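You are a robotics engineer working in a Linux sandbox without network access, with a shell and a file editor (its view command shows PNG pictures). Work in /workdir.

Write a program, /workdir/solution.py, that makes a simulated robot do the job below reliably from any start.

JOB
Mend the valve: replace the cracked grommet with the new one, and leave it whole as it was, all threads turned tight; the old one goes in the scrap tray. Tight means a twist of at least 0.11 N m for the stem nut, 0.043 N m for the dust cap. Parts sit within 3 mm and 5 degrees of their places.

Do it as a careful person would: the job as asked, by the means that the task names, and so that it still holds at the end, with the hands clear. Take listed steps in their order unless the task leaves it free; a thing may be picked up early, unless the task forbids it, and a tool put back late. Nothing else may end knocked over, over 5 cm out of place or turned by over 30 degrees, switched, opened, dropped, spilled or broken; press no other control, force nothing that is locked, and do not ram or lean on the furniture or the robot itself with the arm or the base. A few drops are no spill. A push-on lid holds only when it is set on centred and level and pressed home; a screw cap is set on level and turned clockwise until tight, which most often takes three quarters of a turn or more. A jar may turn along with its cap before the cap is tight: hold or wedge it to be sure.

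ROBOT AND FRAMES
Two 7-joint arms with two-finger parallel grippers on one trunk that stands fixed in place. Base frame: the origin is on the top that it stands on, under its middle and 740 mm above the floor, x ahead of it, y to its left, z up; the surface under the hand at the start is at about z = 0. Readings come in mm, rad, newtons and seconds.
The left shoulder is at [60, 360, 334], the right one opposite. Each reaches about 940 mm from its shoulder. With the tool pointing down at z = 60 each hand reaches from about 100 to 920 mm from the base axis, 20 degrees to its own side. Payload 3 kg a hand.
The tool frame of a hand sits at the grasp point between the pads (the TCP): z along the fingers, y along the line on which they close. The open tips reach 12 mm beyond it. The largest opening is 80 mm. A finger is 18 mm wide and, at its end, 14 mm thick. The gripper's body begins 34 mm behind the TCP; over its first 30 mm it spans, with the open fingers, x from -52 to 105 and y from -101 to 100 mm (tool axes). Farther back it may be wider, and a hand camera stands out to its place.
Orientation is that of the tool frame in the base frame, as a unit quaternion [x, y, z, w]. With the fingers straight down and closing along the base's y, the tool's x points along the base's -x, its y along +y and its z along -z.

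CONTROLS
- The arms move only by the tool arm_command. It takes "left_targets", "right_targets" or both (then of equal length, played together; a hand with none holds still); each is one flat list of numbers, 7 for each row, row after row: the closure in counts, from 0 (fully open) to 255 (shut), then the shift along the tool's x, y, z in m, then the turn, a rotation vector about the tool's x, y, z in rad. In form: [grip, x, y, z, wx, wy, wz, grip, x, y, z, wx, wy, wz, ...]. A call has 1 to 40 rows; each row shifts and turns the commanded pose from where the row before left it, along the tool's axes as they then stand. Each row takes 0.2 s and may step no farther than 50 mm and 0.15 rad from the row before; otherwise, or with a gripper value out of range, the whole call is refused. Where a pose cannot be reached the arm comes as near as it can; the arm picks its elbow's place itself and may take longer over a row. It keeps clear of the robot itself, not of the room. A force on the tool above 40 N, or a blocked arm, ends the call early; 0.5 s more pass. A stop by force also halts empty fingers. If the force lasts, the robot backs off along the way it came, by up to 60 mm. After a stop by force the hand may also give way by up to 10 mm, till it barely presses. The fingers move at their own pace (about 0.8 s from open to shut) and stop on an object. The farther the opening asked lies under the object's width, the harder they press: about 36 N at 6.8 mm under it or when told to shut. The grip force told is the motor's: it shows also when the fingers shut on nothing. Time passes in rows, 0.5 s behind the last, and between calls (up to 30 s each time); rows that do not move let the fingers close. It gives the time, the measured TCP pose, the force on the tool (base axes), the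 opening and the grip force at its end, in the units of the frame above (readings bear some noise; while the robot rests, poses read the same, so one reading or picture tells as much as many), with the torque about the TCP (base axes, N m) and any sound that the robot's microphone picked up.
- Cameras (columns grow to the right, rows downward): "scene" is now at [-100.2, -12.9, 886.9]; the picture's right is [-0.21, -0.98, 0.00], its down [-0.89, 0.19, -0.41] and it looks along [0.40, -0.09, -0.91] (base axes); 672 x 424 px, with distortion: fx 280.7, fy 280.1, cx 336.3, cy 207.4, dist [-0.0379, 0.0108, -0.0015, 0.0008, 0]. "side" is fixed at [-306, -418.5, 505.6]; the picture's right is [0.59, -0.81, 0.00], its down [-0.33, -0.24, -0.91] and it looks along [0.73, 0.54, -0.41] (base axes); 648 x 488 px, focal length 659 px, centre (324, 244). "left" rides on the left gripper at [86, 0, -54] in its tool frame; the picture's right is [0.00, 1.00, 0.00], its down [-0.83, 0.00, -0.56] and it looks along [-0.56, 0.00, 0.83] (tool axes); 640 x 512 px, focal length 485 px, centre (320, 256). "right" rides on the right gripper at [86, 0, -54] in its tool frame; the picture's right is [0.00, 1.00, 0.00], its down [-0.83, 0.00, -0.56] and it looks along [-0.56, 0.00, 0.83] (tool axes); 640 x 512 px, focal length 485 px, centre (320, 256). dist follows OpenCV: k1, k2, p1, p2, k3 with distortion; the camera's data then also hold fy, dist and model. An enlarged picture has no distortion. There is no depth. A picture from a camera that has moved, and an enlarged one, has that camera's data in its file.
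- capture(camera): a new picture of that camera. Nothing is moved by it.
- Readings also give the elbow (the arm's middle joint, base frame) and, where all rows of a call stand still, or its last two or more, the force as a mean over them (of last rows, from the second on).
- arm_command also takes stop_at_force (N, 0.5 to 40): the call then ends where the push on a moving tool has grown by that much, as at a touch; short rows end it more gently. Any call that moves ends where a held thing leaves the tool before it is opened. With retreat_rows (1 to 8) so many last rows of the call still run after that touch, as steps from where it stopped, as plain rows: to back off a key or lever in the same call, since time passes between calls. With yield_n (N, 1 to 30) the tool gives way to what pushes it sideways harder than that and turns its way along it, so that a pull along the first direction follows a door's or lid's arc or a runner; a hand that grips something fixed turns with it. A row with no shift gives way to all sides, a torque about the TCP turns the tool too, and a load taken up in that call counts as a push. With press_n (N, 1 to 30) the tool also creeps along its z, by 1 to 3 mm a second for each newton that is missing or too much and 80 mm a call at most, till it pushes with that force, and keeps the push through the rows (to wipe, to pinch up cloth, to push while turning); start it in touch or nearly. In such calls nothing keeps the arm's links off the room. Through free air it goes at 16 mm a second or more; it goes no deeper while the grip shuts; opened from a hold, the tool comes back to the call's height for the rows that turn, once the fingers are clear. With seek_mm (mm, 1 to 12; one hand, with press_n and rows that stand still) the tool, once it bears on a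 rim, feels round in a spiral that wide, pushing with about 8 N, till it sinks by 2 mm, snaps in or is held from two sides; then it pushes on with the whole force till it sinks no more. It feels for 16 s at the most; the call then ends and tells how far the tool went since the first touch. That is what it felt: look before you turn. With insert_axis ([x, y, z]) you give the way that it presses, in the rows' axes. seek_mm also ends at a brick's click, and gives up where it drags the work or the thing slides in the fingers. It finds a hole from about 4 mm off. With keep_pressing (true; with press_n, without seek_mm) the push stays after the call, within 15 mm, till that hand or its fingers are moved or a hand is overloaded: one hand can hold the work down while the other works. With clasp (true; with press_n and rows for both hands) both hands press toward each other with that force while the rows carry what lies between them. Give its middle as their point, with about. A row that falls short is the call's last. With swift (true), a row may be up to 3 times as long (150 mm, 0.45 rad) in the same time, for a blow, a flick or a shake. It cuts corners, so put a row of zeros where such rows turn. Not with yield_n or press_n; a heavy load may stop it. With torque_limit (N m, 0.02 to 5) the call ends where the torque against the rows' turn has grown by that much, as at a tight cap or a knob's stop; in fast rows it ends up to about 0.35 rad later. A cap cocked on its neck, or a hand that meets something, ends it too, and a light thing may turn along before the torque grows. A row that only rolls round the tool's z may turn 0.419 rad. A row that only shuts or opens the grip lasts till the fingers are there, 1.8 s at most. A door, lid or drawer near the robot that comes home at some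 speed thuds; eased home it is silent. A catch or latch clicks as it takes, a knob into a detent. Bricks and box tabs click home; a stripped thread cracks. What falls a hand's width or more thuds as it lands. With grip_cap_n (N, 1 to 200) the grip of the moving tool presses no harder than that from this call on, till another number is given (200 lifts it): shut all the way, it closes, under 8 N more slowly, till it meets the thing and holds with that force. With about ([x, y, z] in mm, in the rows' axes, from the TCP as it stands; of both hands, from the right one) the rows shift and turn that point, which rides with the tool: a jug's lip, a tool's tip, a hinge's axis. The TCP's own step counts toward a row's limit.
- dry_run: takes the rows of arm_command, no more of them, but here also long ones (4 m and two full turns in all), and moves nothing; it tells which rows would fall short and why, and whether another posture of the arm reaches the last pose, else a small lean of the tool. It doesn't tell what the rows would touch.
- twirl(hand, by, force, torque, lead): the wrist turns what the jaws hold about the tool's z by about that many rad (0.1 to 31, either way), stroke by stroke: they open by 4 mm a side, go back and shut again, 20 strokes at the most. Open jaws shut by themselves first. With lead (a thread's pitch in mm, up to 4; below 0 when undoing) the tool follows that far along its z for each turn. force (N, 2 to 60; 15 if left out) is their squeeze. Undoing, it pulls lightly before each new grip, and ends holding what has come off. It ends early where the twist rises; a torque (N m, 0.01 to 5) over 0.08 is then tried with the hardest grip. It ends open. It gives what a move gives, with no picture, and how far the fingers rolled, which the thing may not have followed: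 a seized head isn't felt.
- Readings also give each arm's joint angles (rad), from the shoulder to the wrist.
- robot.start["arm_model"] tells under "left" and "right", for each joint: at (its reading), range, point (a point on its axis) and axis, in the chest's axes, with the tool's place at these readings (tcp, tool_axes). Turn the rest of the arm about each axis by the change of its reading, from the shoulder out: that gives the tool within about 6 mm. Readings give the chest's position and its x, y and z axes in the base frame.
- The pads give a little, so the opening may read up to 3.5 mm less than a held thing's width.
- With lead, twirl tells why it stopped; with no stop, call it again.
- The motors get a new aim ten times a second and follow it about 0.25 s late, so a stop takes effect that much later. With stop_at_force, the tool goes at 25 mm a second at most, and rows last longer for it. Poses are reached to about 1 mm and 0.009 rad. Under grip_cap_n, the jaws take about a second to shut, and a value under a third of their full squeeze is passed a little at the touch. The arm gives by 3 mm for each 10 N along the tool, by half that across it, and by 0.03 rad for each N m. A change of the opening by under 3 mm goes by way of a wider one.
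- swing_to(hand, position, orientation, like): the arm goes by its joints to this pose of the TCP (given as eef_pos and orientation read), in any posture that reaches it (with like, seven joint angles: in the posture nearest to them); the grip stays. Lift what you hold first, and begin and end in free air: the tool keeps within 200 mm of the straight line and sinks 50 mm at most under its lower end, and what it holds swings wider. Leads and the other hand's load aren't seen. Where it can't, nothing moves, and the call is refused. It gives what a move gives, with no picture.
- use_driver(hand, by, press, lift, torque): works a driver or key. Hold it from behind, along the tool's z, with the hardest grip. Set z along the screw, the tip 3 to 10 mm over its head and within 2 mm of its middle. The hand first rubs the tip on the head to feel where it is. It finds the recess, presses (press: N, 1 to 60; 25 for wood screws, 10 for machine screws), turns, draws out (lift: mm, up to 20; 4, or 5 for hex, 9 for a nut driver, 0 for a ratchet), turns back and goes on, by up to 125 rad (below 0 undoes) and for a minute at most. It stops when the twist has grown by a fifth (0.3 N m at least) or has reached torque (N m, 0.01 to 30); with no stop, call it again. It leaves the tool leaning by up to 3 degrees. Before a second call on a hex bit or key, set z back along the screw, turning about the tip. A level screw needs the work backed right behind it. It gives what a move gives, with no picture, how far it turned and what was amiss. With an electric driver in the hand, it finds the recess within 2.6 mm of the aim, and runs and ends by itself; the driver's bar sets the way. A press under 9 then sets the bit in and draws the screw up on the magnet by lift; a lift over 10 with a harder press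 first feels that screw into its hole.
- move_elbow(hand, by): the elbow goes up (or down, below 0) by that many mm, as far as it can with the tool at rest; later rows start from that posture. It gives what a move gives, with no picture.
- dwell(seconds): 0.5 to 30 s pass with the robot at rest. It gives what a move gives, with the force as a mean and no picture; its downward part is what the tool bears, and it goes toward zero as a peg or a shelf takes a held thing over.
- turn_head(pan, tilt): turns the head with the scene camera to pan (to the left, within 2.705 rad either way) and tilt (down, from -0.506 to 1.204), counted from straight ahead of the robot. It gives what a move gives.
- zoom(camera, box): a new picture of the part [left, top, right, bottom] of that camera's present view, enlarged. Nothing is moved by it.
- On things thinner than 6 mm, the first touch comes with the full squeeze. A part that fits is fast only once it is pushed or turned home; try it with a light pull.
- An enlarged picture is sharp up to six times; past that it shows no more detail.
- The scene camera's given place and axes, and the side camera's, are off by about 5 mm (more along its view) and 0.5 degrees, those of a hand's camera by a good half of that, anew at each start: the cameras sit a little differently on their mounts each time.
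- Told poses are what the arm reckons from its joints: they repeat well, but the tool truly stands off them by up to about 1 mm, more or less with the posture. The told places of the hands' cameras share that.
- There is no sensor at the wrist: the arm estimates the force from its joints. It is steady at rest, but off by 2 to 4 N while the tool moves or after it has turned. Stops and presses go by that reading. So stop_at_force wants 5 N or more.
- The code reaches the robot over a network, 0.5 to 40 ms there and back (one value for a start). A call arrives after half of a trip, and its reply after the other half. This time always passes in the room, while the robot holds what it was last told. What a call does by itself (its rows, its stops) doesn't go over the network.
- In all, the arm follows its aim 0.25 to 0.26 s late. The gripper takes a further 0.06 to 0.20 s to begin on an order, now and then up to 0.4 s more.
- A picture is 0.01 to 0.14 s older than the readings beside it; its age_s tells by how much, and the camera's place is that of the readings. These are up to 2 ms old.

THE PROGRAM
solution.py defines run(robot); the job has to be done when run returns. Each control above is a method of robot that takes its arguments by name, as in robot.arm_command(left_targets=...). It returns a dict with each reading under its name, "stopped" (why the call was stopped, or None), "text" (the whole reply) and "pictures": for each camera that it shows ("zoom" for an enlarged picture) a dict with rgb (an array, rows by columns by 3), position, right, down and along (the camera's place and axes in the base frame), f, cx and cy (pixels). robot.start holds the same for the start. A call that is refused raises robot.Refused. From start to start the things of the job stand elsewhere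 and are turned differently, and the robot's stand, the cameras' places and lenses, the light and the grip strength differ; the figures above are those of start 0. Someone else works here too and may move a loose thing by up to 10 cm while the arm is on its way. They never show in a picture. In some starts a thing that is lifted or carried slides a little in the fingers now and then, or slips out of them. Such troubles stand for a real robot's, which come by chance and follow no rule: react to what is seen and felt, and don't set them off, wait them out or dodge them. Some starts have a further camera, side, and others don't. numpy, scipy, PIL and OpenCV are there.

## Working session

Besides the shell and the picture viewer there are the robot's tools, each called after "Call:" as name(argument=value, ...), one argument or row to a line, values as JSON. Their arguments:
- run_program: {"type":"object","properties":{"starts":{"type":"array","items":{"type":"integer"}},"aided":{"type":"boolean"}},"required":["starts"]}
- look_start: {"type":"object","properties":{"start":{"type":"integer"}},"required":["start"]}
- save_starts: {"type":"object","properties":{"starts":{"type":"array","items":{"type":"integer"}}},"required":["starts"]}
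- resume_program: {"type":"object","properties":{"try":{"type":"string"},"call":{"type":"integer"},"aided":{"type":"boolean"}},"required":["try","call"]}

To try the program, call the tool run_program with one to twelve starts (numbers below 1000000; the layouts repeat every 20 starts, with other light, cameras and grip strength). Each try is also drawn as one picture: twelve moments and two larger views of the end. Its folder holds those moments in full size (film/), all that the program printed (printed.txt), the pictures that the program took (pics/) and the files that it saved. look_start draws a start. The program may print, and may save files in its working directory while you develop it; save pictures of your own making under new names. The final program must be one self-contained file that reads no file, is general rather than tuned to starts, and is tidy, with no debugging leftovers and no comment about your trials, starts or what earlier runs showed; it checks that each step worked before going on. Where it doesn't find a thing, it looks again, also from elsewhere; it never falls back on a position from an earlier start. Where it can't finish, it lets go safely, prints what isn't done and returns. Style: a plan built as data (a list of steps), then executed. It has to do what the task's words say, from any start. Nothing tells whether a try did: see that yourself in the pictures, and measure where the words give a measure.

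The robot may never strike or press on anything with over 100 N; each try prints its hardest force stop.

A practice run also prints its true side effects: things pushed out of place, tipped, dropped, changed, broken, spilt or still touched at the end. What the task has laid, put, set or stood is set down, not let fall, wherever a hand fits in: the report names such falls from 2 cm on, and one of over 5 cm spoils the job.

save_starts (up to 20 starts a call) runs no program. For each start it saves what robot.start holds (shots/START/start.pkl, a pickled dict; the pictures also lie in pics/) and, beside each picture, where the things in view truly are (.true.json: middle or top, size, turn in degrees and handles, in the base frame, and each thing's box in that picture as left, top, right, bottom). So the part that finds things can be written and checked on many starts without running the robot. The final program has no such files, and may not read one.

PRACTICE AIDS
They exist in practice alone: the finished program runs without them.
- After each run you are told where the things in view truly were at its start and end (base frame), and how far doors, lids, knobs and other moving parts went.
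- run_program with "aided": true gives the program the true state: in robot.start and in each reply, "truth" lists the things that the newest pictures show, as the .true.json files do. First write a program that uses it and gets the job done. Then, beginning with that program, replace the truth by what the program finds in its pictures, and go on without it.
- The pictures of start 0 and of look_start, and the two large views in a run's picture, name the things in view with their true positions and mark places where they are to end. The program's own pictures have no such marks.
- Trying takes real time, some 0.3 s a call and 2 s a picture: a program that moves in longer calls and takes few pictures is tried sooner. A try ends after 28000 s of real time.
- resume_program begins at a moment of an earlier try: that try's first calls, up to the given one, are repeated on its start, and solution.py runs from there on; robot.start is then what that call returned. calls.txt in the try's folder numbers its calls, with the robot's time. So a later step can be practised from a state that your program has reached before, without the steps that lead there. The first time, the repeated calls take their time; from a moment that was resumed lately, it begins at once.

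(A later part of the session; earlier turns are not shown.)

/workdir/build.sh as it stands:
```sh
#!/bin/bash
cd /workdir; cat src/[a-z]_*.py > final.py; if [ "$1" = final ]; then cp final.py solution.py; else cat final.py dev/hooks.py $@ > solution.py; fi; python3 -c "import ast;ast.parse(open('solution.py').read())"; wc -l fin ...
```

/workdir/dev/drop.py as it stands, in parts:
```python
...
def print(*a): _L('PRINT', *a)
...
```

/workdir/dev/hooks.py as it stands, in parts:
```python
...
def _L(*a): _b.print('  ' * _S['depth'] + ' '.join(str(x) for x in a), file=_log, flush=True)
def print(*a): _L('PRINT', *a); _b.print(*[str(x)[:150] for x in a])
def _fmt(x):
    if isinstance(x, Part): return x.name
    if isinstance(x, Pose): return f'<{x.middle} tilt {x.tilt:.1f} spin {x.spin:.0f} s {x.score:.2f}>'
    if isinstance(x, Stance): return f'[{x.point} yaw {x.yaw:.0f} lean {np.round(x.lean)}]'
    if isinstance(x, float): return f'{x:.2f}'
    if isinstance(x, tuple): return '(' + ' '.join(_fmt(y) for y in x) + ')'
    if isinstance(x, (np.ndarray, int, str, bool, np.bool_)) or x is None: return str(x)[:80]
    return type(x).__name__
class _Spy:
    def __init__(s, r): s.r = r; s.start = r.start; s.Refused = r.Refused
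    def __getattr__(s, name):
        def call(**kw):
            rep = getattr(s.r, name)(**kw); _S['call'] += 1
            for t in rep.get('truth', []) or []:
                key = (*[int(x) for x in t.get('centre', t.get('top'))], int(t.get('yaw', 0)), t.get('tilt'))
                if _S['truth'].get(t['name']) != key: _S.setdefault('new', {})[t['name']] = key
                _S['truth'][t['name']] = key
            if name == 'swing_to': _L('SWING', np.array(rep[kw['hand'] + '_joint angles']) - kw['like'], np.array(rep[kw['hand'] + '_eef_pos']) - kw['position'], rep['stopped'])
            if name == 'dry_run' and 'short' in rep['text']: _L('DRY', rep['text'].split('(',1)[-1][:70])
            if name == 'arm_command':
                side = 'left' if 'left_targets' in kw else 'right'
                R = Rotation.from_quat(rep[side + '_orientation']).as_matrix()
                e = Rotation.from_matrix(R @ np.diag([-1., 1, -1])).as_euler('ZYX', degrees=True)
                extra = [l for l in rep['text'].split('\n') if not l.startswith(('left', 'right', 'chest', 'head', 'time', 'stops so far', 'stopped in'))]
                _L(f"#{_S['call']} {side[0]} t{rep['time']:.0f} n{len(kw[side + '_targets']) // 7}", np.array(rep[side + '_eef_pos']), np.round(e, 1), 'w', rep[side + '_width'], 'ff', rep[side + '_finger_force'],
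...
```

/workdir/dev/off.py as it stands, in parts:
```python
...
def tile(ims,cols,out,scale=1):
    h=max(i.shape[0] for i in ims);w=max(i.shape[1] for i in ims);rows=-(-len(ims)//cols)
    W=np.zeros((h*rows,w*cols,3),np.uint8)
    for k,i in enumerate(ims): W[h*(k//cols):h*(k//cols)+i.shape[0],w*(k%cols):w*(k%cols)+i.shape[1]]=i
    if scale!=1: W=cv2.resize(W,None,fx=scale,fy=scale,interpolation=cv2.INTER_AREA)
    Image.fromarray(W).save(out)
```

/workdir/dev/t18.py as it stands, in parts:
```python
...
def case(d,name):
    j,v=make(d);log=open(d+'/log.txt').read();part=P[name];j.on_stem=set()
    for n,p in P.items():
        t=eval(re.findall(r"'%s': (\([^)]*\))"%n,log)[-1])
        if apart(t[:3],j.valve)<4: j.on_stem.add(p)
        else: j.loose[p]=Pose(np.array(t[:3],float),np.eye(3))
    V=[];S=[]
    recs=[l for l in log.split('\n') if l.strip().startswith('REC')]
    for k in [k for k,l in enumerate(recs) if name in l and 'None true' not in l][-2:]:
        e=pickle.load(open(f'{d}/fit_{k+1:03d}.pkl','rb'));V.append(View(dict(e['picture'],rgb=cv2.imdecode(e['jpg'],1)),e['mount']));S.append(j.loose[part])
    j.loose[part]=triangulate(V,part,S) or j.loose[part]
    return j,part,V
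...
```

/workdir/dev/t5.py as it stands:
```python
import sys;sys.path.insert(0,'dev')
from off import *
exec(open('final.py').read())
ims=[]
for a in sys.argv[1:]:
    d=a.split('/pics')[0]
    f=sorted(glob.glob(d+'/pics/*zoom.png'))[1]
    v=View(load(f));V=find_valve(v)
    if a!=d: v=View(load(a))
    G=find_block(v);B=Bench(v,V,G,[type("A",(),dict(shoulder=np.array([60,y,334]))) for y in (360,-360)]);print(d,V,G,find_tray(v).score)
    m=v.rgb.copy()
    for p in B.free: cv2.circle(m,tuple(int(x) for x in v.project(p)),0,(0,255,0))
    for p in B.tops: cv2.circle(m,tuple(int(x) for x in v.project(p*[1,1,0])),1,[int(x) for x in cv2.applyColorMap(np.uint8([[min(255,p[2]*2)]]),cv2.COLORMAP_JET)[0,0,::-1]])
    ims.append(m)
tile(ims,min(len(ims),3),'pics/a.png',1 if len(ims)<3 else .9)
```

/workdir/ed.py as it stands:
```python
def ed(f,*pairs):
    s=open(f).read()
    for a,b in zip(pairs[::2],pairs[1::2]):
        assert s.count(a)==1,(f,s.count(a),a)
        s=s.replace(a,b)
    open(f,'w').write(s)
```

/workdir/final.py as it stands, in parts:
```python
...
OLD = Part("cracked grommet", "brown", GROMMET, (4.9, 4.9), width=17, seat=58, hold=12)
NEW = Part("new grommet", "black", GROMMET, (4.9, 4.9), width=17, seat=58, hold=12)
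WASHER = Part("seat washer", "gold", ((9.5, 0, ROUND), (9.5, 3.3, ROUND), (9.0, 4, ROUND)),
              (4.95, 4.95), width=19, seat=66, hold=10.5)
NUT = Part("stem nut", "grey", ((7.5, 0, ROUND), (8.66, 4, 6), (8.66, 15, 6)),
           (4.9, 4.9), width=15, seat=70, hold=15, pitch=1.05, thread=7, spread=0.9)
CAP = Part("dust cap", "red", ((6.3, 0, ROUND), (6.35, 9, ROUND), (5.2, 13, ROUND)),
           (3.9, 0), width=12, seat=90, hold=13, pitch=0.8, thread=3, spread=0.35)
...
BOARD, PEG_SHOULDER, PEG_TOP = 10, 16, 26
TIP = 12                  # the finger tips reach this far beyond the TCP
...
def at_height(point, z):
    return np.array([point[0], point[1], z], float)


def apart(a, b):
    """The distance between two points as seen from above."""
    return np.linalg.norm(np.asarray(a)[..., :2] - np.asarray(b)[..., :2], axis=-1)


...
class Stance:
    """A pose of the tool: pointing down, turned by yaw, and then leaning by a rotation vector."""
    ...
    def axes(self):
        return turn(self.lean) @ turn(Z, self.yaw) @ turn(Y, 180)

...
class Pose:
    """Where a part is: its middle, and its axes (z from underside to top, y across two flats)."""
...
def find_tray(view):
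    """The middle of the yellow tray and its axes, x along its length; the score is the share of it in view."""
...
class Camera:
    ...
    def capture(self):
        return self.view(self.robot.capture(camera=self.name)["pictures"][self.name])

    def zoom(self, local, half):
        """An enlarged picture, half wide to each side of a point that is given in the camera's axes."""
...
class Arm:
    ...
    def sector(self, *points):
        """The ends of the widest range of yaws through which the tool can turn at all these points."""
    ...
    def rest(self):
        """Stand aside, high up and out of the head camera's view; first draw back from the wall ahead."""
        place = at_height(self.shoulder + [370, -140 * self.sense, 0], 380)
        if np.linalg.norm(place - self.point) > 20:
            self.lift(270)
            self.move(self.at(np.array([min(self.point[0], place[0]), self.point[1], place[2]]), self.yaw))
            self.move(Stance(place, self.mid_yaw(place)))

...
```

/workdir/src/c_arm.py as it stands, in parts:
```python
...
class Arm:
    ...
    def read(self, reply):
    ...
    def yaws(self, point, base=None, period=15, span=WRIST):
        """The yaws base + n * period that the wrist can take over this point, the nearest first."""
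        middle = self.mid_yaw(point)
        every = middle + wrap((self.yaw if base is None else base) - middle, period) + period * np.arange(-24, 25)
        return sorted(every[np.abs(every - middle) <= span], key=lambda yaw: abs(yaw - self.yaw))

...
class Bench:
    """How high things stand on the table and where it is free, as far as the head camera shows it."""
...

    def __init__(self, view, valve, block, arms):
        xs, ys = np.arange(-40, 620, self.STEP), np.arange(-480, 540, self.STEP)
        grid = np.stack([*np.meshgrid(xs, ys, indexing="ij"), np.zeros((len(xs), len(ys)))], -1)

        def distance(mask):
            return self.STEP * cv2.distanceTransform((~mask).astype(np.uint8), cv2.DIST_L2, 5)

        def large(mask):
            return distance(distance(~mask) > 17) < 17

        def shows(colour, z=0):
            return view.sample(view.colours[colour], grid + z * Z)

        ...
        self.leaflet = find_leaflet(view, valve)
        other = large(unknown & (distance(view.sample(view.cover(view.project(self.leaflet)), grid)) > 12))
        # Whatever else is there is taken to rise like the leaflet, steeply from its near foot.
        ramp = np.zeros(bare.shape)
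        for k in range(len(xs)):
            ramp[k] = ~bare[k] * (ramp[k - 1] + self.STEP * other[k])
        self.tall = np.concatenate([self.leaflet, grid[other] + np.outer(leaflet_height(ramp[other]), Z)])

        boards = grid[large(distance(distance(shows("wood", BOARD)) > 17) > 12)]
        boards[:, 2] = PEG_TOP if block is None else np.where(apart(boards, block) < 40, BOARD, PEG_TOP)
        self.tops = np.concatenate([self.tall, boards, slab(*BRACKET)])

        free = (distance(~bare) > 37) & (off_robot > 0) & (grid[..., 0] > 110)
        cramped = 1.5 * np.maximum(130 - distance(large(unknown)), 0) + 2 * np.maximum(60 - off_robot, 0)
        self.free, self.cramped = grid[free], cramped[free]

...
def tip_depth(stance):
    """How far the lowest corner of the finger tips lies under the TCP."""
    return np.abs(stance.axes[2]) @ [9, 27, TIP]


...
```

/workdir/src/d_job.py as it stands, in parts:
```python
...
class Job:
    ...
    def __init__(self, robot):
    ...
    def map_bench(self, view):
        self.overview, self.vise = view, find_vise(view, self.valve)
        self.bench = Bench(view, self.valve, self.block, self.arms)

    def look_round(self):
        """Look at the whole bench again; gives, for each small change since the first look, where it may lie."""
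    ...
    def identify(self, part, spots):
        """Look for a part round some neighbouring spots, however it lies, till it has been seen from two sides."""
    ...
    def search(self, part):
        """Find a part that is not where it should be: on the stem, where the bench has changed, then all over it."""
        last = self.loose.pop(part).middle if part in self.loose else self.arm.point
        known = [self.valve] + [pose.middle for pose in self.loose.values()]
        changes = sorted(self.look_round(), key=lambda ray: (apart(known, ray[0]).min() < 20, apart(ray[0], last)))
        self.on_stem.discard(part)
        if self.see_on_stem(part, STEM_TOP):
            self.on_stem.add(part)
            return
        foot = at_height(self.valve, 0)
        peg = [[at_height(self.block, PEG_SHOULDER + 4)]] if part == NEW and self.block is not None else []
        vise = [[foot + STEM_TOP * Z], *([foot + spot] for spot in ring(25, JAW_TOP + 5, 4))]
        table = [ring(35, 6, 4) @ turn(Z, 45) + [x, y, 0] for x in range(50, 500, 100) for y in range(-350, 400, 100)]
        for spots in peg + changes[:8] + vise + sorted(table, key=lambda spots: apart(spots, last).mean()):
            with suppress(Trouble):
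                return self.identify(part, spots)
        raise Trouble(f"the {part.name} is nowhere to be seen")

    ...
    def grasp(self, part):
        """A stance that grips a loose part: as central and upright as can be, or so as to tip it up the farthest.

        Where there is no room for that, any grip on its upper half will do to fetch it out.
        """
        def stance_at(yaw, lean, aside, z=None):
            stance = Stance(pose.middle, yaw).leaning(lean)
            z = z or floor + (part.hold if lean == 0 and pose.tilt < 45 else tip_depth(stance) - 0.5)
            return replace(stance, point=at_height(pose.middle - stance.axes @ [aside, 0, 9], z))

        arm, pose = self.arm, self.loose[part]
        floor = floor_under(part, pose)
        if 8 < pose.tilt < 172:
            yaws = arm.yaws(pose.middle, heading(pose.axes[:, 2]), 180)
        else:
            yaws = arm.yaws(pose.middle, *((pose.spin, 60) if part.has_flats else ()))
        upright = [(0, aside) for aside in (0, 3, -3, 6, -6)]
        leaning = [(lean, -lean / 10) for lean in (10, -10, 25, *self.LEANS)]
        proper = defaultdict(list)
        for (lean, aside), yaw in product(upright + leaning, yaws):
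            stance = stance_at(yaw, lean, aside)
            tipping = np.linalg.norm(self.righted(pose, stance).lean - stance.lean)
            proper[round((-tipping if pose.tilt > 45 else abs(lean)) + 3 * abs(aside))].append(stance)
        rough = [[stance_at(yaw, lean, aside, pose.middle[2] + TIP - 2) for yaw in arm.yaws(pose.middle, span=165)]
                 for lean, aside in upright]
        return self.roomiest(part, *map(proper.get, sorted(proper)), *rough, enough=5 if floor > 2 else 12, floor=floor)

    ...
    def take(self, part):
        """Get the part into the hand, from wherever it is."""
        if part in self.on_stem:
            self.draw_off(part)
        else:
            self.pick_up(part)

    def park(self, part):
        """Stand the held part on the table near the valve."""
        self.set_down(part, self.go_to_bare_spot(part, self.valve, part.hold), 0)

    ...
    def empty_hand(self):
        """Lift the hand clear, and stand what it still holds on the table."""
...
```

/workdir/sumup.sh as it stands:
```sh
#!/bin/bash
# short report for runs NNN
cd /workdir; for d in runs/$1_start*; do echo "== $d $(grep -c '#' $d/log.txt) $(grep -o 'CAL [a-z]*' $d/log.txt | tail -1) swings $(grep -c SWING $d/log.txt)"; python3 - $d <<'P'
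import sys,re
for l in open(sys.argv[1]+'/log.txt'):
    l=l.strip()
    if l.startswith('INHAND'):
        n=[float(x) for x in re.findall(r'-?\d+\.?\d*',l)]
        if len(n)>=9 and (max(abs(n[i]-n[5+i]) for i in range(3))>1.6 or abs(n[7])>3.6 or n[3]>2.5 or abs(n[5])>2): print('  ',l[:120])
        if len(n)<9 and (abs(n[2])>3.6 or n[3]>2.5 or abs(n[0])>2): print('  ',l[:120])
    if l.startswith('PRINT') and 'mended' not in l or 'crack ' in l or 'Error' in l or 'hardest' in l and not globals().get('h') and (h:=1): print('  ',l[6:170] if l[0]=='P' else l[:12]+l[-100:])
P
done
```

```bash
cd /workdir; ./sumup.sh 037 | cut -c1-190
```

```text
== runs/037_start35 438 CAL right swings 47
   DROP stem nut
   take the stem nut off: the stem nut does not sit right between the fingers
   found stem nut <[270.35  -7.46   7.5 ] tilt 0.0 spin 60 s 0.61> true (270, -8, 8, 30, 0) valve [250. 100.]
   DROP seat washer
   take the seat washer off: the seat washer does not sit right between the fingers
   found seat washer <[139.59  23.94   2.  ] tilt 0.0 spin 2 s 0.66> true (139, 24, 2, -29, 0) valve [250. 100.]
   DROP cracked grommet
   lay the cracked grommet in the scrap tray: the cracked grommet does not sit right between the fingers
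   found cracked grommet <[258.19  35.1    8.51] tilt 45.7 spin -82 s 0.62> true (258, 35, 8, 59, 135) valve [250. 100.]
   DROP new grommet
   fit the new grommet: the new grommet does not sit right between the fingers
   found new grommet <[194.32 -21.78  18.82] tilt 0.0 spin 2 s 0.49> true (194, -22, 20, -96, 5) valve [250. 100.]
   INHAND new grommet [-0.99 -0.41 -1.58] tilt 3.9 s 0.28 true (array([ 1.41,  0.31, -3.2 ]), 6)
   DROP seat washer
   fit the seat washer: the seat washer does not sit right between the fingers
   found seat washer <[263.51 196.43   2.  ] tilt 0.0 spin -1 s 0.66> true (263, 196, 2, -43, 180) valve [250. 100.]
   DROP stem nut
   screw the stem nut tight: the stem nut does not sit right between the fingers
   found stem nut <[320.48 -28.34   7.5 ] tilt 0.0 spin 59 s 0.59> true (320, -29, 8, 30, 0) valve [250. 100.]
   DROP dust cap
   screw the dust cap tight: the dust cap does not sit right between the fingers
   found dust cap <[199.81  96.45   6.5 ] tilt 0.0 spin 3 s 0.58> true (200, 96, 7, 145, 0) valve [250. 100.]
   screw the dust cap tight: there is no room for the hand at the dust cap
   found dust cap <[200.14  96.36   6.5 ] tilt 0.0 spin 4 s 0.61> true (200, 96, 7, 145, 0) valve [250. 100.]
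   screw the dust cap tight: there is no room for the hand at the dust cap
   Not done: screw the dust cap tight; see that the cracked grommet is in the tray
== runs/037_start40 253 CAL right swings 46
   DROP dust cap
   take the dust cap off: the dust cap does not sit right between the fingers
   found dust cap <[160.49  80.82   6.5 ] tilt 0.0 spin 3 s 0.66> true (161, 81, 7, 61, 0) valve [250. 100.]
   DROP stem nut
   take the stem nut off: the stem nut does not sit right between the fingers
   found stem nut <[119.23 114.03   7.5 ] tilt 0.0 spin 29 s 0.57> true (120, 114, 8, -60, 0) valve [250. 100.]
   DROP seat washer
   take the seat washer off: the seat washer does not sit right between the fingers
   found seat washer <[325.16 220.35   2.  ] tilt 0.0 spin 2 s 0.63> true (325, 220, 2, 151, 0) valve [250. 100.]
   DROP cracked grommet
   lay the cracked grommet in the scrap tray: the cracked grommet does not sit right between the fingers
   found cracked grommet <[ 390.45 -220.95    4.  ] tilt 0.0 spin 1 s 0.55> true (390, -221, 4, -147, 180) valve [250. 100.]
   DROP new grommet
   fit the new grommet: the new grommet does not sit right between the fingers
   found new grommet <[267.61  53.35  13.37] tilt 0.0 spin -2 s 0.50> true (268, 53, 14, -80, 0) valve [250. 100.]
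   fit the new grommet: there is no room for the hand at the new grommet
   found new grommet <[267.37  53.11  13.58] tilt 0.0 spin 1 s 0.50> true (268, 53, 14, -80, 0) valve [250. 100.]
   fit the new grommet: there is no room for the hand at the new grommet
   Not done: fit the new grommet; fit the seat washer; screw the stem nut tight; screw the dust cap tight; see that the cracked grommet is in the tray
== runs/037_start41 186 CAL right swings 38
   DROP dust cap
   take the dust cap off: the dust cap does not sit right between the fingers
   found dust cap <[154.08 105.84   6.35] tilt 90.0 spin 49 s 0.55> true (154, 107, 6, -131, 90) valve [250. 149.]
   DROP stem nut
   take the stem nut off: the stem nut does not sit right between the fingers
   found stem nut None true (276, 77, 8, -86, 90) valve [250. 149.]
   take the stem nut off: the stem nut is nowhere to be seen
   found stem nut None true (276, 77, 8, -86, 90) valve [250. 149.]
   take the stem nut off: the stem nut is nowhere to be seen
   Not done: take the stem nut off; take the seat washer off; lay the cracked grommet in the scrap tray; fit the new grommet; fit the seat washer; screw the stem nut t
== runs/037_start44 63 CAL right swings 19
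   DROP dust cap
   take the dust cap off: the dust cap does not sit right between the fingers
   found dust cap <[247.28 117.18   6.35] tilt 90.0 spin 20 s 0.44> true (247, 118, 6, -161, 90) valve [300. 100.]
   take the dust cap off: there is no room for the hand at the dust cap
   found dust cap <[247.22 117.28   6.35] tilt 90.0 spin -159 s 0.58> true (247, 118, 6, -161, 90) valve [300. 100.]
   take the dust cap off: there is no room for the hand at the dust cap
   Not done: take the dust cap off; take the stem nut off; take the seat washer off; lay the cracked grommet in the scrap tray; fit the new grommet; fit the seat washe
== runs/037_start48 86 CAL right swings 28
   DROP dust cap
   take the dust cap off: the dust cap does not sit right between the fingers
   found dust cap None true (522, 394, 6, 25, 90) valve [301. 150.]
   take the dust cap off: the dust cap is nowhere to be seen
   found dust cap None true (522, 394, 6, 25, 90) valve [301. 150.]
   take the dust cap off: the dust cap is nowhere to be seen
   Not done: take the dust cap off; take the stem nut off; take the seat washer off; lay the cracked grommet in the scrap tray; fit the new grommet; fit the seat washe
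== runs/037_start50 294 CAL left swings 41
   DROP dust cap
   take the dust cap off: the dust cap does not sit right between the fingers
   found dust cap <[213.97 -33.04   6.5 ] tilt 0.0 spin -1 s 0.65> true (214, -33, 7, 14, 0) valve [200.  50.]
   DROP stem nut
   take the stem nut off: the stem nut does not sit right between the fingers
   found stem nut <[355.06  93.2    7.5 ] tilt 90.0 spin 35 s 0.52> true (355, 93, 8, 35, 90) valve [200.  50.]
   take the stem nut off: stopped in row 14 (left hand): the held thing left the tool; the commanded pose is now the measured one
   found stem nut <[233.09 -31.05   7.5 ] tilt 90.0 spin -136 s 0.47> true (233, -31, 8, 44, 90) valve [200.  50.]
   DROP seat washer
   take the seat washer off: the seat washer does not sit right between the fingers
   found seat washer <[298.41 -34.11   2.  ] tilt 0.0 spin 1 s 0.69> true (299, -34, 2, 29, 0) valve [200.  50.]
   DROP cracked grommet
   lay the cracked grommet in the scrap tray: the cracked grommet does not sit right between the fingers
   found cracked grommet None true (215, -94, 4, -91, 0) valve [200.  50.]
   lay the cracked grommet in the scrap tray: the cracked grommet is nowhere to be seen
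   found cracked grommet None true (215, -94, 4, -91, 0) valve [200.  50.]
   lay the cracked grommet in the scrap tray: the cracked grommet is nowhere to be seen
   Not done: lay the cracked grommet in the scrap tray; fit the new grommet; fit the seat washer; screw the stem nut tight; screw the dust cap tight; see that the crac
```

```bash
cd /workdir && awk '/DROP cracked/,0' runs/037_start50/log.txt | grep -E "REC|> identify|!!|go_to_see|PRINT" | cut -c1-170 | head -40; echo; awk '/DROP stem nut/,0' runs/037_start41/log.txt | grep -E "REC|> identify|!!|go_to_see|PRINT" | cut -c1-170 | head -50; for s in 50 41 48; do grep -c dry_run runs/037_start$s/calls.txt; done
```

```text
      PRINT DROP cracked grommet
      REC 451 cracked grommet None true (215, -94, 4, -91, 0)
      REC 451 cracked grommet None true (215, -94, 4, -91, 0)
      !! the cracked grommet does not sit right between the fingers
    !! the cracked grommet does not sit right between the fingers
  !! the cracked grommet does not sit right between the fingers
PRINT lay the cracked grommet in the scrap tray: the cracked grommet does not sit right between the fingers
      REC 460 cracked grommet None true (215, -94, 4, -91, 0)
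      REC 462 cracked grommet None true (215, -94, 4, -91, 0)
      REC 464 cracked grommet None true (215, -94, 4, -91, 0)
    > identify cracked grommet list
      > go_to_see cracked grommet [ 155.36 -312.96   22.67]
        !! there is no room for the hand at the cracked grommet
      !! there is no room for the hand at the cracked grommet
    > identify cracked grommet list
      > go_to_see cracked grommet [  44.17 -275.75   22.67]
        !! there is no room for the hand at the cracked grommet
      !! there is no room for the hand at the cracked grommet
    > identify cracked grommet list
      > go_to_see cracked grommet [ 233.29 -399.17   22.67]
        !! there is no room for the hand at the cracked grommet
      !! there is no room for the hand at the cracked grommet
    > identify cracked grommet list
      > go_to_see cracked grommet [ 107.38 -393.02   22.67]
        !! there is no room for the hand at the cracked grommet
      !! there is no room for the hand at the cracked grommet
    > identify cracked grommet list
      > go_to_see cracked grommet [219.68  53.64  22.67]
      REC 809 cracked grommet None true (215, -94, 4, -91, 0)
      > go_to_see cracked grommet [219.68  53.64  22.67]
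      REC 815 cracked grommet None true (215, -94, 4, -91, 0)
      !! the cracked grommet is not to be seen there
    > identify cracked grommet list
      > go_to_see cracked grommet [ 79.34 429.25  22.67]
        !! there is no room for the hand at the cracked grommet
      !! there is no room for the hand at the cracked grommet
    > identify cracked grommet list
      > go_to_see cracked grommet [283.07 -82.91  22.67]
      REC 818 cracked grommet None true (215, -94, 4, -91, 0)
      > go_to_see cracked grommet [283.07 -82.91  22.67]

    PRINT DROP stem nut
      REC 280 stem nut None true (276, 77, 8, -86, 90)
      REC 280 stem nut None true (276, 77, 8, -86, 90)
      !! the stem nut does not sit right between the fingers
    !! the stem nut does not sit right between the fingers
  !! the stem nut does not sit right between the fingers
PRINT take the stem nut off: the stem nut does not sit right between the fingers
      REC 293 stem nut None true (276, 77, 8, -86, 90)
      REC 295 stem nut None true (276, 77, 8, -86, 90)
      REC 301 stem nut None true (276, 77, 8, -86, 90)
    > identify stem nut list
      > go_to_see stem nut [277.21 160.47  22.67]
      REC 304 stem nut None true (276, 77, 8, -86, 90)
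      > go_to_see stem nut [277.21 160.47  22.67]
      REC 307 stem nut <[316.59 148.18   6.  ] tilt 124.7 spin -107 s 0.31> true (276, 77, 8, -86, 90)
      > go_to_see stem nut [316.59 148.18   6.  ]
      REC 314 stem nut None true (276, 77, 8, -86, 90)
      !! the stem nut is not to be seen there
    > identify stem nut list
      > go_to_see stem nut [ 166.53 -206.29   22.67]
      REC 318 stem nut None true (276, 77, 8, -86, 90)
      > go_to_see stem nut [ 166.53 -206.29   22.67]
      REC 322 stem nut None true (276, 77, 8, -86, 90)
      !! the stem nut is not to be seen there
    > identify stem nut list
      > go_to_see stem nut [ 216.47 -396.67   22.67]
        !! there is no room for the hand at the stem nut
      !! there is no room for the hand at the stem nut
    > identify stem nut list
      > go_to_see stem nut [  -7.67 -296.4    22.67]
        !! there is no room for the hand at the stem nut
      !! there is no room for the hand at the stem nut
    > identify stem nut list
      > go_to_see stem nut [212.92 487.89  22.67]
        !! there is no room for the hand at the stem nut
      !! there is no room for the hand at the stem nut
    > identify stem nut list
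      > go_to_see stem nut [  9.05 433.62  22.67]
        !! there is no room for the hand at the stem nut
      !! there is no room for the hand at the stem nut
    > identify stem nut list
      > go_to_see stem nut [252.96  60.5   22.67]
      REC 504 stem nut <[276.73  76.68   6.  ] tilt 90.3 spin -243 s 0.38> true (276, 77, 8, -86, 90)
      > go_to_see stem nut [276.73  76.68   6.  ]
      REC 507 stem nut <[276.58  75.66   6.  ] tilt 90.9 spin -147 s 0.36> true (276, 77, 8, -86, 90)
      !! what lies there is not the stem nut
    > identify stem nut list
      > go_to_see stem nut [249.96 149.14 100.  ]
      REC 510 stem nut None true (276, 77, 8, -86, 90)
      > go_to_see stem nut [249.96 149.14 100.  ]
809
635
242
```

```bash
cd /workdir && cat > dev/t20.py <<'E'
import sys,time;sys.path.insert(0,'dev')
from t18 import *
CASES=[('033_start23','seat washer'),('033_start24','cracked grommet'),('033_start25','new grommet'),('033_start28','dust cap'),('033_start29','stem nut'),('033_start34','new grommet'),
('036_start31','dust cap'),('036_start32','seat washer'),('036_start33','new grommet'),('036_start38','seat washer'),('037_start35','dust cap'),('037_start40','new grommet'),('037_start44','dust cap')]
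if __name__=='__main__':
  ims=[]
  for d,name in CASES:
    j,part,V=case('runs/'+d,name);ims.append(V[0].rgb);p=j.loose[part];t=time.time()
    try: g=j.grasp(part);print(d,name,p.middle,round(p.tilt),'->',g.point,round(g.yaw),round(g.lean@g.axes[:,1]),(p.middle-g.point)@g.axes,'%.1fs'%(time.time()-t))
    except Trouble as e: print(d,name,p.middle,round(p.tilt),e,'%.1fs'%(time.time()-t))
  tile(ims,4,'pics/b.png',.55)
E
python3 dev/t20.py
```

```text
033_start23 seat washer [153. 220.   9.] 90 -> [156. 220.  14.] 6 42 [-1.  0.  6.] 0.0s
033_start24 cracked grommet [335.  -6.   7.] 0 there is no room for the hand at the cracked grommet 3.1s
033_start25 new grommet [181. -59.   8.] 90 -> [181. -59.  18.] 30 0 [ 0.  0. 10.] 0.3s
033_start28 dust cap [261. 181.  18.] 0 -> [260. 181.  25.] -15 -20 [1. 0. 7.] 1.1s
033_start29 stem nut [221.  66.  45.] 0 -> [224.  65.  55.] -15 0 [ 3.  0. 10.] 0.6s
033_start34 new grommet [189. 110.   8.] 90 -> [189. 110.  18.] -45 0 [ 0.  0. 10.] 0.4s
036_start31 dust cap [223.  42.   6.] 90 there is no room for the hand at the dust cap 0.9s
036_start32 seat washer [264. 226.  15.] 0 there is no room for the hand at the seat washer 2.3s
036_start33 new grommet [286. -15.  18.] 23 there is no room for the hand at the new grommet 0.8s
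036_start38 seat washer [284. 287.   2.] 0 -> [290. 287.  10.] 0 0 [6. 0. 8.] 1.3s
037_start35 dust cap [200.  96.   6.] 0 there is no room for the hand at the dust cap 2.4s
037_start40 new grommet [267.  53.  14.] 0 there is no room for the hand at the new grommet 2.9s
037_start44 dust cap [248. 118.   6.] 90 there is no room for the hand at the dust cap 0.8s
```

View /workdir/pics/b.png

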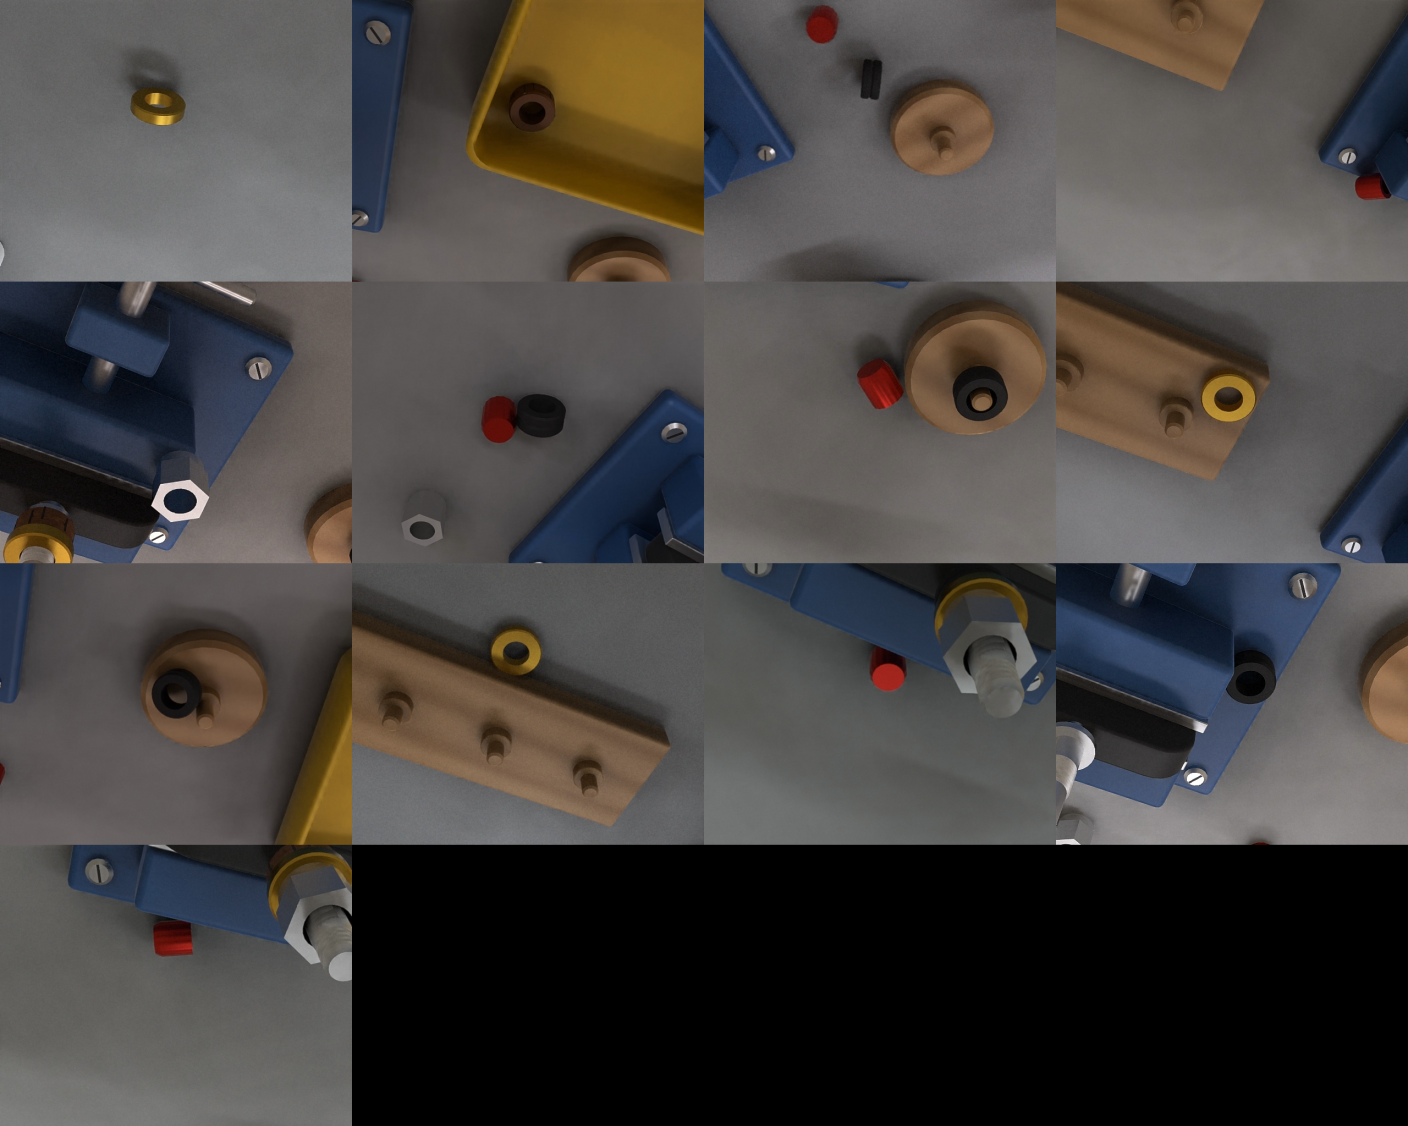

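```bash
cd /workdir && python3 - <<'E'
from ed import ed
ed('src/c_arm.py',
'''        boards = grid[large(distance(distance(shows("wood", BOARD)) > 17) > 12)]
        boards[:, 2] = PEG_TOP if block is None else np.where(apart(boards, block) < 40, BOARD, PEG_TOP)
''','''        wood = large(distance(distance(shows("wood", BOARD)) > 17) > 12)
        inward = distance(~wood)
        boards = (grid + np.where(inward > 22, PEG_TOP, BOARD)[..., None] * Z)[inward > self.STEP]
''','def __init__(self, view, valve, block, arms):','def __init__(self, view, valve, arms):')
s=open('src/d_job.py').read().replace('Bench(view, self.valve, self.block, self.arms)','Bench(view, self.valve, self.arms)')
open('src/d_job.py','w').write(s)
ed('src/d_job.py',
'''        upright = [(0, aside) for aside in (0, 3, -3, 6, -6)]
        leaning = [(lean, -lean / 10) for lean in (10, -10, 25, *self.LEANS)]
        proper = defaultdict(list)
        for (lean, aside), yaw in product(upright + leaning, yaws):
''','''        leans, asides = (0, 10, -10, 25, *self.LEANS), (0, 3, -3, 6, -6)
        ways = [(lean, -lean / 10) for lean in leans] + [(0, aside) for aside in asides[1:]]
        proper = defaultdict(list)
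        for (lean, aside), yaw in product(ways, yaws):
''',
'''        rough = [[stance_at(yaw, lean, aside, pose.middle[2] + TIP - 2) for yaw in arm.yaws(pose.middle, span=165)]
                 for lean, aside in upright]
''','''        rough = [[stance_at(yaw, lean, aside, pose.middle[2] - 2) for yaw in arm.yaws(pose.middle, None, 10, 165)]
                 for lean, aside in product(leans, asides)]
''',
'''        def stance_at(yaw, lean, aside, z=None):
            stance = Stance(pose.middle, yaw).leaning(lean)
            z = z or floor + (part.hold if lean == 0 and pose.tilt < 45 else tip_depth(stance) - 0.5)
''','''        def stance_at(yaw, lean, aside, lowest=-np.inf):
            stance = Stance(pose.middle, yaw).leaning(lean)
            z = floor + (part.hold if lean == 0 and pose.tilt < 45 else tip_depth(stance) - 0.5)
            z = max(z, lowest + tip_depth(stance))
''')
E
sed -i 's/Bench(v,V,G,/Bench(v,V,/' dev/t5.py
./build.sh dev/drop.py; python3 dev/t20.py; python3 dev/t12.py runs/036_start31,223,42 runs/036_start32,264,226 runs/036_start38,284,287 runs/035_start77,75,105 runs/035_start73,250,0 runs/035_start66,250,200
```

```text
1376 final.py
033_start23 seat washer [153. 220.   9.] 90 -> [155. 220.  14.] 186 -20 [ 0. -0.  5.] 0.1s
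033_start24 cracked grommet [335.  -6.   7.] 0 there is no room for the hand at the cracked grommet 16.8s
033_start25 new grommet [181. -59.   8.] 90 -> [181. -59.  12.] -119 0 [0. 0. 3.] 0.1s
033_start28 dust cap [261. 181.  18.] 0 -> [260. 181.  25.] -15 -20 [1. 0. 7.] 1.3s
033_start29 stem nut [221.  66.  45.] 0 -> [227.  65.  55.] -10 0 [ 6.  0. 10.] 1.2s
033_start34 new grommet [189. 110.   8.] 90 -> [189. 110.  18.] 130 0 [ 0.  0. 10.] 0.5s
036_start31 dust cap [223.  42.   6.] 90 -> [223.  46.  18.] 270 10 [-6.  0. 10.] 3.6s
036_start32 seat washer [264. 226.  15.] 0 -> [264. 226.  23.] 135 0 [0. 0. 9.] 0.2s
036_start33 new grommet [286. -15.  18.] 23 -> [286. -15.  23.] 66 0 [-0.  0.  5.] 0.1s
036_start38 seat washer [284. 287.   2.] 0 -> [284. 287.  10.] 0 0 [0. 0. 8.] 0.3s
037_start35 dust cap [200.  96.   6.] 0 -> [194.  96.  19.] 0 -20 [-1.  0. 14.] 8.9s
037_start40 new grommet [267.  53.  14.] 0 -> [268.  49.  25.] 100 -10 [-2.  0. 12.] 6.5s
037_start44 dust cap [248. 118.   6.] 90 -> [241. 119.  18.] -10 -10 [-5. -0. 13.] 4.8s
runs/036_start31 [216.  48.  14.] -40 -20 2
runs/036_start32 [269. 222.  12.] -40 0 3
runs/036_start38 [284. 287.  10.] 0 0 4
runs/035_start77 there is no room for the hand at the seat washer
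runs/035_start73 [250.  -0.  10.] 120 0 4
runs/035_start66 there is no room for the hand at the seat washer
```

View /workdir/pics/a.png

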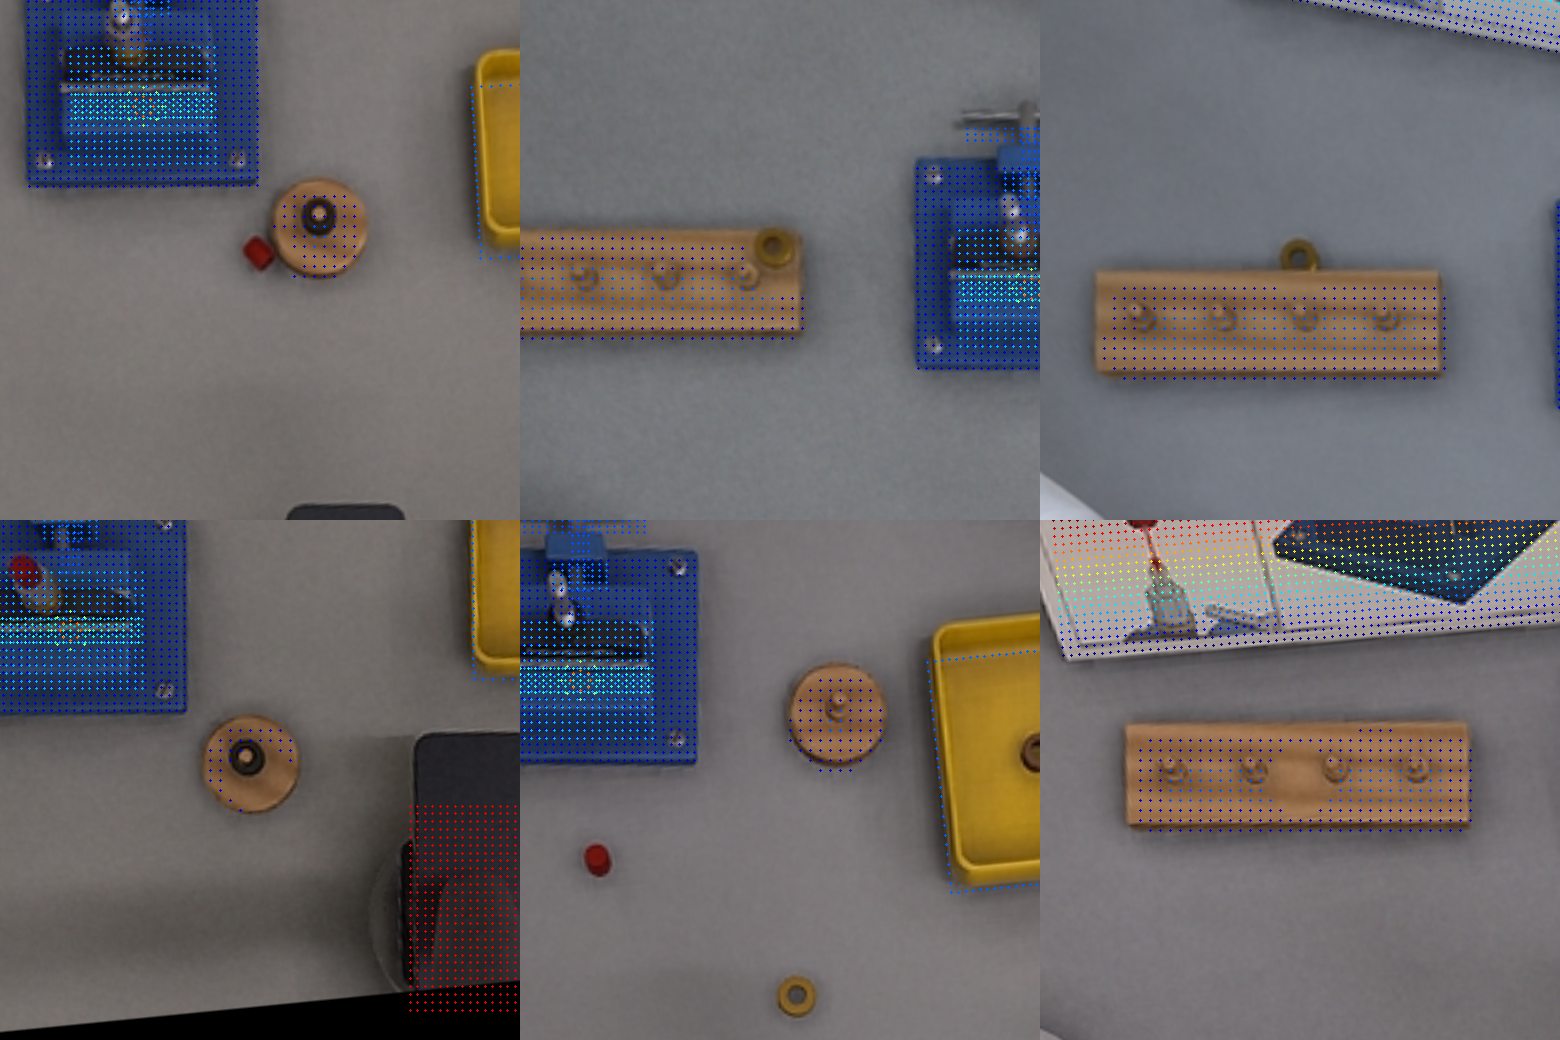

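```bash
cd /workdir && python3 - <<'E'
from ed import ed
ed('src/c_arm.py',
'''        wood = large(distance(distance(shows("wood", BOARD)) > 17) > 12)
        inward = distance(~wood)
        boards = (grid + np.where(inward > 22, PEG_TOP, BOARD)[..., None] * Z)[inward > self.STEP]
''','''        # The wooden things are low boards with pegs along their middle.
        wood = large(distance(distance(shows("wood", BOARD)) > 17) > 12)
        boards = grid[wood] + np.outer(np.where(distance(~wood)[wood] > 22, PEG_TOP, BOARD), Z)
''')
ed('src/d_job.py',
'''        changes = sorted(self.look_round(), key=lambda ray: (apart(known, ray[0]).min() < 20, apart(ray[0], last)))
''','''        changes = [ray for ray in self.look_round() if all(apart(ray[0], arm.shoulder) > 140 for arm in self.arms)]
        changes.sort(key=lambda ray: apart(ray[0], last) + 120 * (apart(known, ray[0]).min() < 20))
''')
E
./build.sh dev/drop.py; python3 dev/t20.py; awk 'length>120' final.py; for s in 036_start31 036_start32 036_start33 036_start38 037_start35 037_start40 037_start44 037_start50; do echo $s; grep -B400 -m1 "PRINT Not done" runs/$s/log.txt >/dev/null; awk '/#[0-9]+/{match($0,/#[0-9]+/);c=substr($0,RSTART,RLENGTH)} /DROP/{l=c" "$0} END{print l}' runs/$s/log.txt; done; ls dev
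```

```text
1377 final.py
033_start23 seat washer [153. 220.   9.] 90 -> [155. 220.  14.] 186 -20 [ 0. -0.  5.] 0.1s
033_start24 cracked grommet [335.  -6.   7.] 0 there is no room for the hand at the cracked grommet 18.5s
033_start25 new grommet [181. -59.   8.] 90 -> [181. -59.  18.] 20 0 [ 0.  0. 10.] 0.2s
033_start28 dust cap [261. 181.  18.] 0 -> [260. 181.  25.] -15 -20 [1. 0. 7.] 1.2s
033_start29 stem nut [221.  66.  45.] 0 -> [227.  65.  55.] -10 0 [ 6.  0. 10.] 1.5s
033_start34 new grommet [189. 110.   8.] 90 -> [189. 110.  18.] 130 0 [ 0.  0. 10.] 0.6s
036_start31 dust cap [223.  42.   6.] 90 -> [223.  46.  18.] 270 10 [-6.  0. 10.] 3.6s
036_start32 seat washer [264. 226.  15.] 0 -> [264. 226.  23.] 135 0 [0. 0. 9.] 0.2s
036_start33 new grommet [286. -15.  18.] 23 -> [286. -15.  23.] 66 0 [-0.  0.  5.] 0.1s
036_start38 seat washer [284. 287.   2.] 0 -> [287. 287.  10.] 0 0 [3. 0. 8.] 0.6s
037_start35 dust cap [200.  96.   6.] 0 -> [194.  96.  19.] 0 -20 [-1.  0. 14.] 10.3s
037_start40 new grommet [267.  53.  14.] 0 -> [268.  49.  25.] 100 -10 [-2.  0. 12.] 7.3s
037_start44 dust cap [248. 118.   6.] 90 -> [241. 119.  18.] -10 -10 [-5. -0. 13.] 5.3s
036_start31
#107     PRINT DROP dust cap
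036_start32
#272     PRINT DROP seat washer
036_start33
#448   PRINT DROP new grommet
036_start38
#268     PRINT DROP seat washer
037_start35
#683   PRINT DROP dust cap
037_start40
#421   PRINT DROP new grommet
037_start44
#115     PRINT DROP dust cap
037_start50
#444       PRINT DROP cracked grommet
drop.py
e1.py
e10.py
e11.py
e2.py
e3.py
e4.py
e5.py
e6.py
e7.py
e8.py
e9.py
hooks.py
lib0.py
off.py
shove.py
t1.py
t10.py
t11.py
t12.py
t13.py
t14.py
t15.py
t16.py
t17.py
t18.py
t19.py
t2.py
t20.py
t3.py
t4.py
t5.py
t6.py
t7.py
t9.py
tight.py
tight2.py
x1.py
x2.py
```

```bash
cd /workdir && cat > dev/mkres.py <<'E'
import sys,re
cases={}
for a in sys.argv[1:]:
    d,name=a.split(':');log=open('runs/'+d+'/log.txt').read()
    m=re.search(r'CAL (\w+) \[([^\]]*)\] \[([^\]]*)\]',log)
    k=log.rindex('DROP');t=re.search(r'> look_round\n\s*#(\d+) \w t(\d+)',log[k:])
    true={n:eval(re.findall(r"'%s': (\([^)]*\))"%n,log)[-1]) for n in ('cracked grommet','new grommet','seat washer','stem nut','dust cap')}
    cases[int(t[2])]=dict(side=m[1],valve=[float(x) for x in m[2].split()],mount=[float(x) for x in m[3].split()],true=true,name=name)
    print(d,t[1],t[2],[l for l in open('runs/'+d+'/calls.txt') if l.split()[0].strip(':.')==t[1]][0][:80])
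open('dev/resume.py','w').write('_CASES='+repr(cases)+'''
def print(*a): _L('PRINT', *a); _b.print(*[str(x)[:150] for x in a])
def _run(robot):
    c=_CASES[min(_CASES,key=lambda t:abs(t-robot.start['time']))]
    s=dict(robot.start);s['pictures']={n:robot.capture(camera=n)['pictures'][n] for n in ('scene','left','right')}
    s['arm_model']={n:{'point':[[60,y,0]]} for n,y in (('left',360),('right',-360))};robot.start=s
    job=Job(robot)
    if c['side']=='left': job.arm,job.idle=job.idle,job.arm
    job.valve=np.array(c['valve']);job.arm.camera.mount=np.array(c['mount']);job.on_stem=set()
    job.arm.rest();view=job.head.zoom(Z,0.48)
    job.head.mount[:3]=(at_height(_S['truth']['scrap'],4)-find_tray(view).middle)@view.axes
    view=job.head.view(view.picture);job.tray=find_tray(view);job.map_bench(view)
    for p in (OLD,NEW,WASHER,NUT,CAP):
        t=c['true'][p.name]
        if p.name==c['name']: part=p;spot=np.array(t[:3],float)
        elif apart(t[:3],job.valve)<4: job.on_stem.add(p)
        else: job.loose[p]=Pose(np.array(t[:3],float),np.eye(3))
    job.sector = job.arm.sector(*(at_height(job.valve, p.seat + p.hold) for p in (CAP, OLD)));job.swing=min(180, np.ptp(job.sector) // 60 * 60)
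    for k in range(3):
        try:
            if k: job.empty_hand();job.loose.pop(part,None);job.look_round();spot=np.array(_S['truth'][part.name][:3],float)
            job.identify(part,[spot]);job.take(part);job.park(part);print('OK');break
        except Trouble as t: print(t)
    job.empty_hand()
''')
E
python3 dev/mkres.py "036_start31:dust cap" "036_start32:seat washer" "036_start33:new grommet" "036_start38:seat washer" "037_start35:dust cap" "037_start40:new grommet" "037_start44:dust cap" "036_start35:dust cap" && ./build.sh dev/resume.py
```

```text
036_start31 114 99 114 99.4 s arm_command

036_start32 279 369 279 368.6 s arm_command

036_start33 452 590 452 590.1 s arm_command

036_start38 275 364 275 363.8 s arm_command

037_start35 687 947 687 947.3 s arm_command

037_start40 425 570 425 569.7 s arm_command

037_start44 124 107 124 107.0 s arm_command

036_start35 675 920 675 919.6 s arm_command

1377 final.py
```

Call:
resume_program(
  try="036_start31",
  call=114,
  aided=true,
)

```text
start 31: the program ran to its end; ended at 372 s after 278 calls; force stops 1, the hardest at 40 N; side effects: none; picture: runs/038_start31/film.png
truly, at the start (base frame, mm): new grommet middle [235.0, 11.0, 20.0], turned -109.0 degrees; seat washer middle [300.0, 100.0, 68.0], turned -90.0 degrees; stem nut middle [300.0, 100.0, 78.0], turned -90.0 degrees; dust cap middle [300.0, 100.0, 97.0], turned -90.0 degrees; cracked grommet middle [300.0, 100.0, 62.0], turned -90.0 degrees; scrap top [271.0, -128.0, 4.0], turned -87.0 degrees; leaflet middle [530.0, 153.0, 133.0], turned -106.0 degrees; peg stand middle [300.0, 300.0, 13.0], turned -90.0 degrees; torch middle [610.0, -440.0, 22.0], turned -65.0 degrees; round peg block middle [235.0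, 11.0, 13.0], turned -109.0 degrees
truly, at the end (base frame, mm): new grommet middle [237.0, 11.0, 20.0], turned -108.0 degrees; seat washer middle [300.0, 100.0, 68.0], turned -90.0 degrees; stem nut middle [300.0, 100.0, 78.0], turned -90.0 degrees; dust cap middle [205.0, 80.0, 7.0], turned -79.0 degrees; cracked grommet middle [300.0, 100.0, 62.0], turned -90.0 degrees; scrap top [271.0, -128.0, 4.0], turned -87.0 degrees; round peg block middle [238.0, 9.0, 13.0], turned -109.0 degrees; scrap tray middle [271.0, -128.0, 14.0], turned -87.0 degrees; peg stand middle [300.0, 300.0, 13.0], turned -90.0 degrees; leaflet middle [530.0, 153.0, 133.0], turned -106.0 degrees; oil can middle [630.0, 650.0, 93.0], turned -70.0 degrees
stopped in row 4 (right hand): the force on the tool passed its limit at 40 N (the readings are from after the stop); the commanded pose is now the me
the dust cap is not where it was
OK
```

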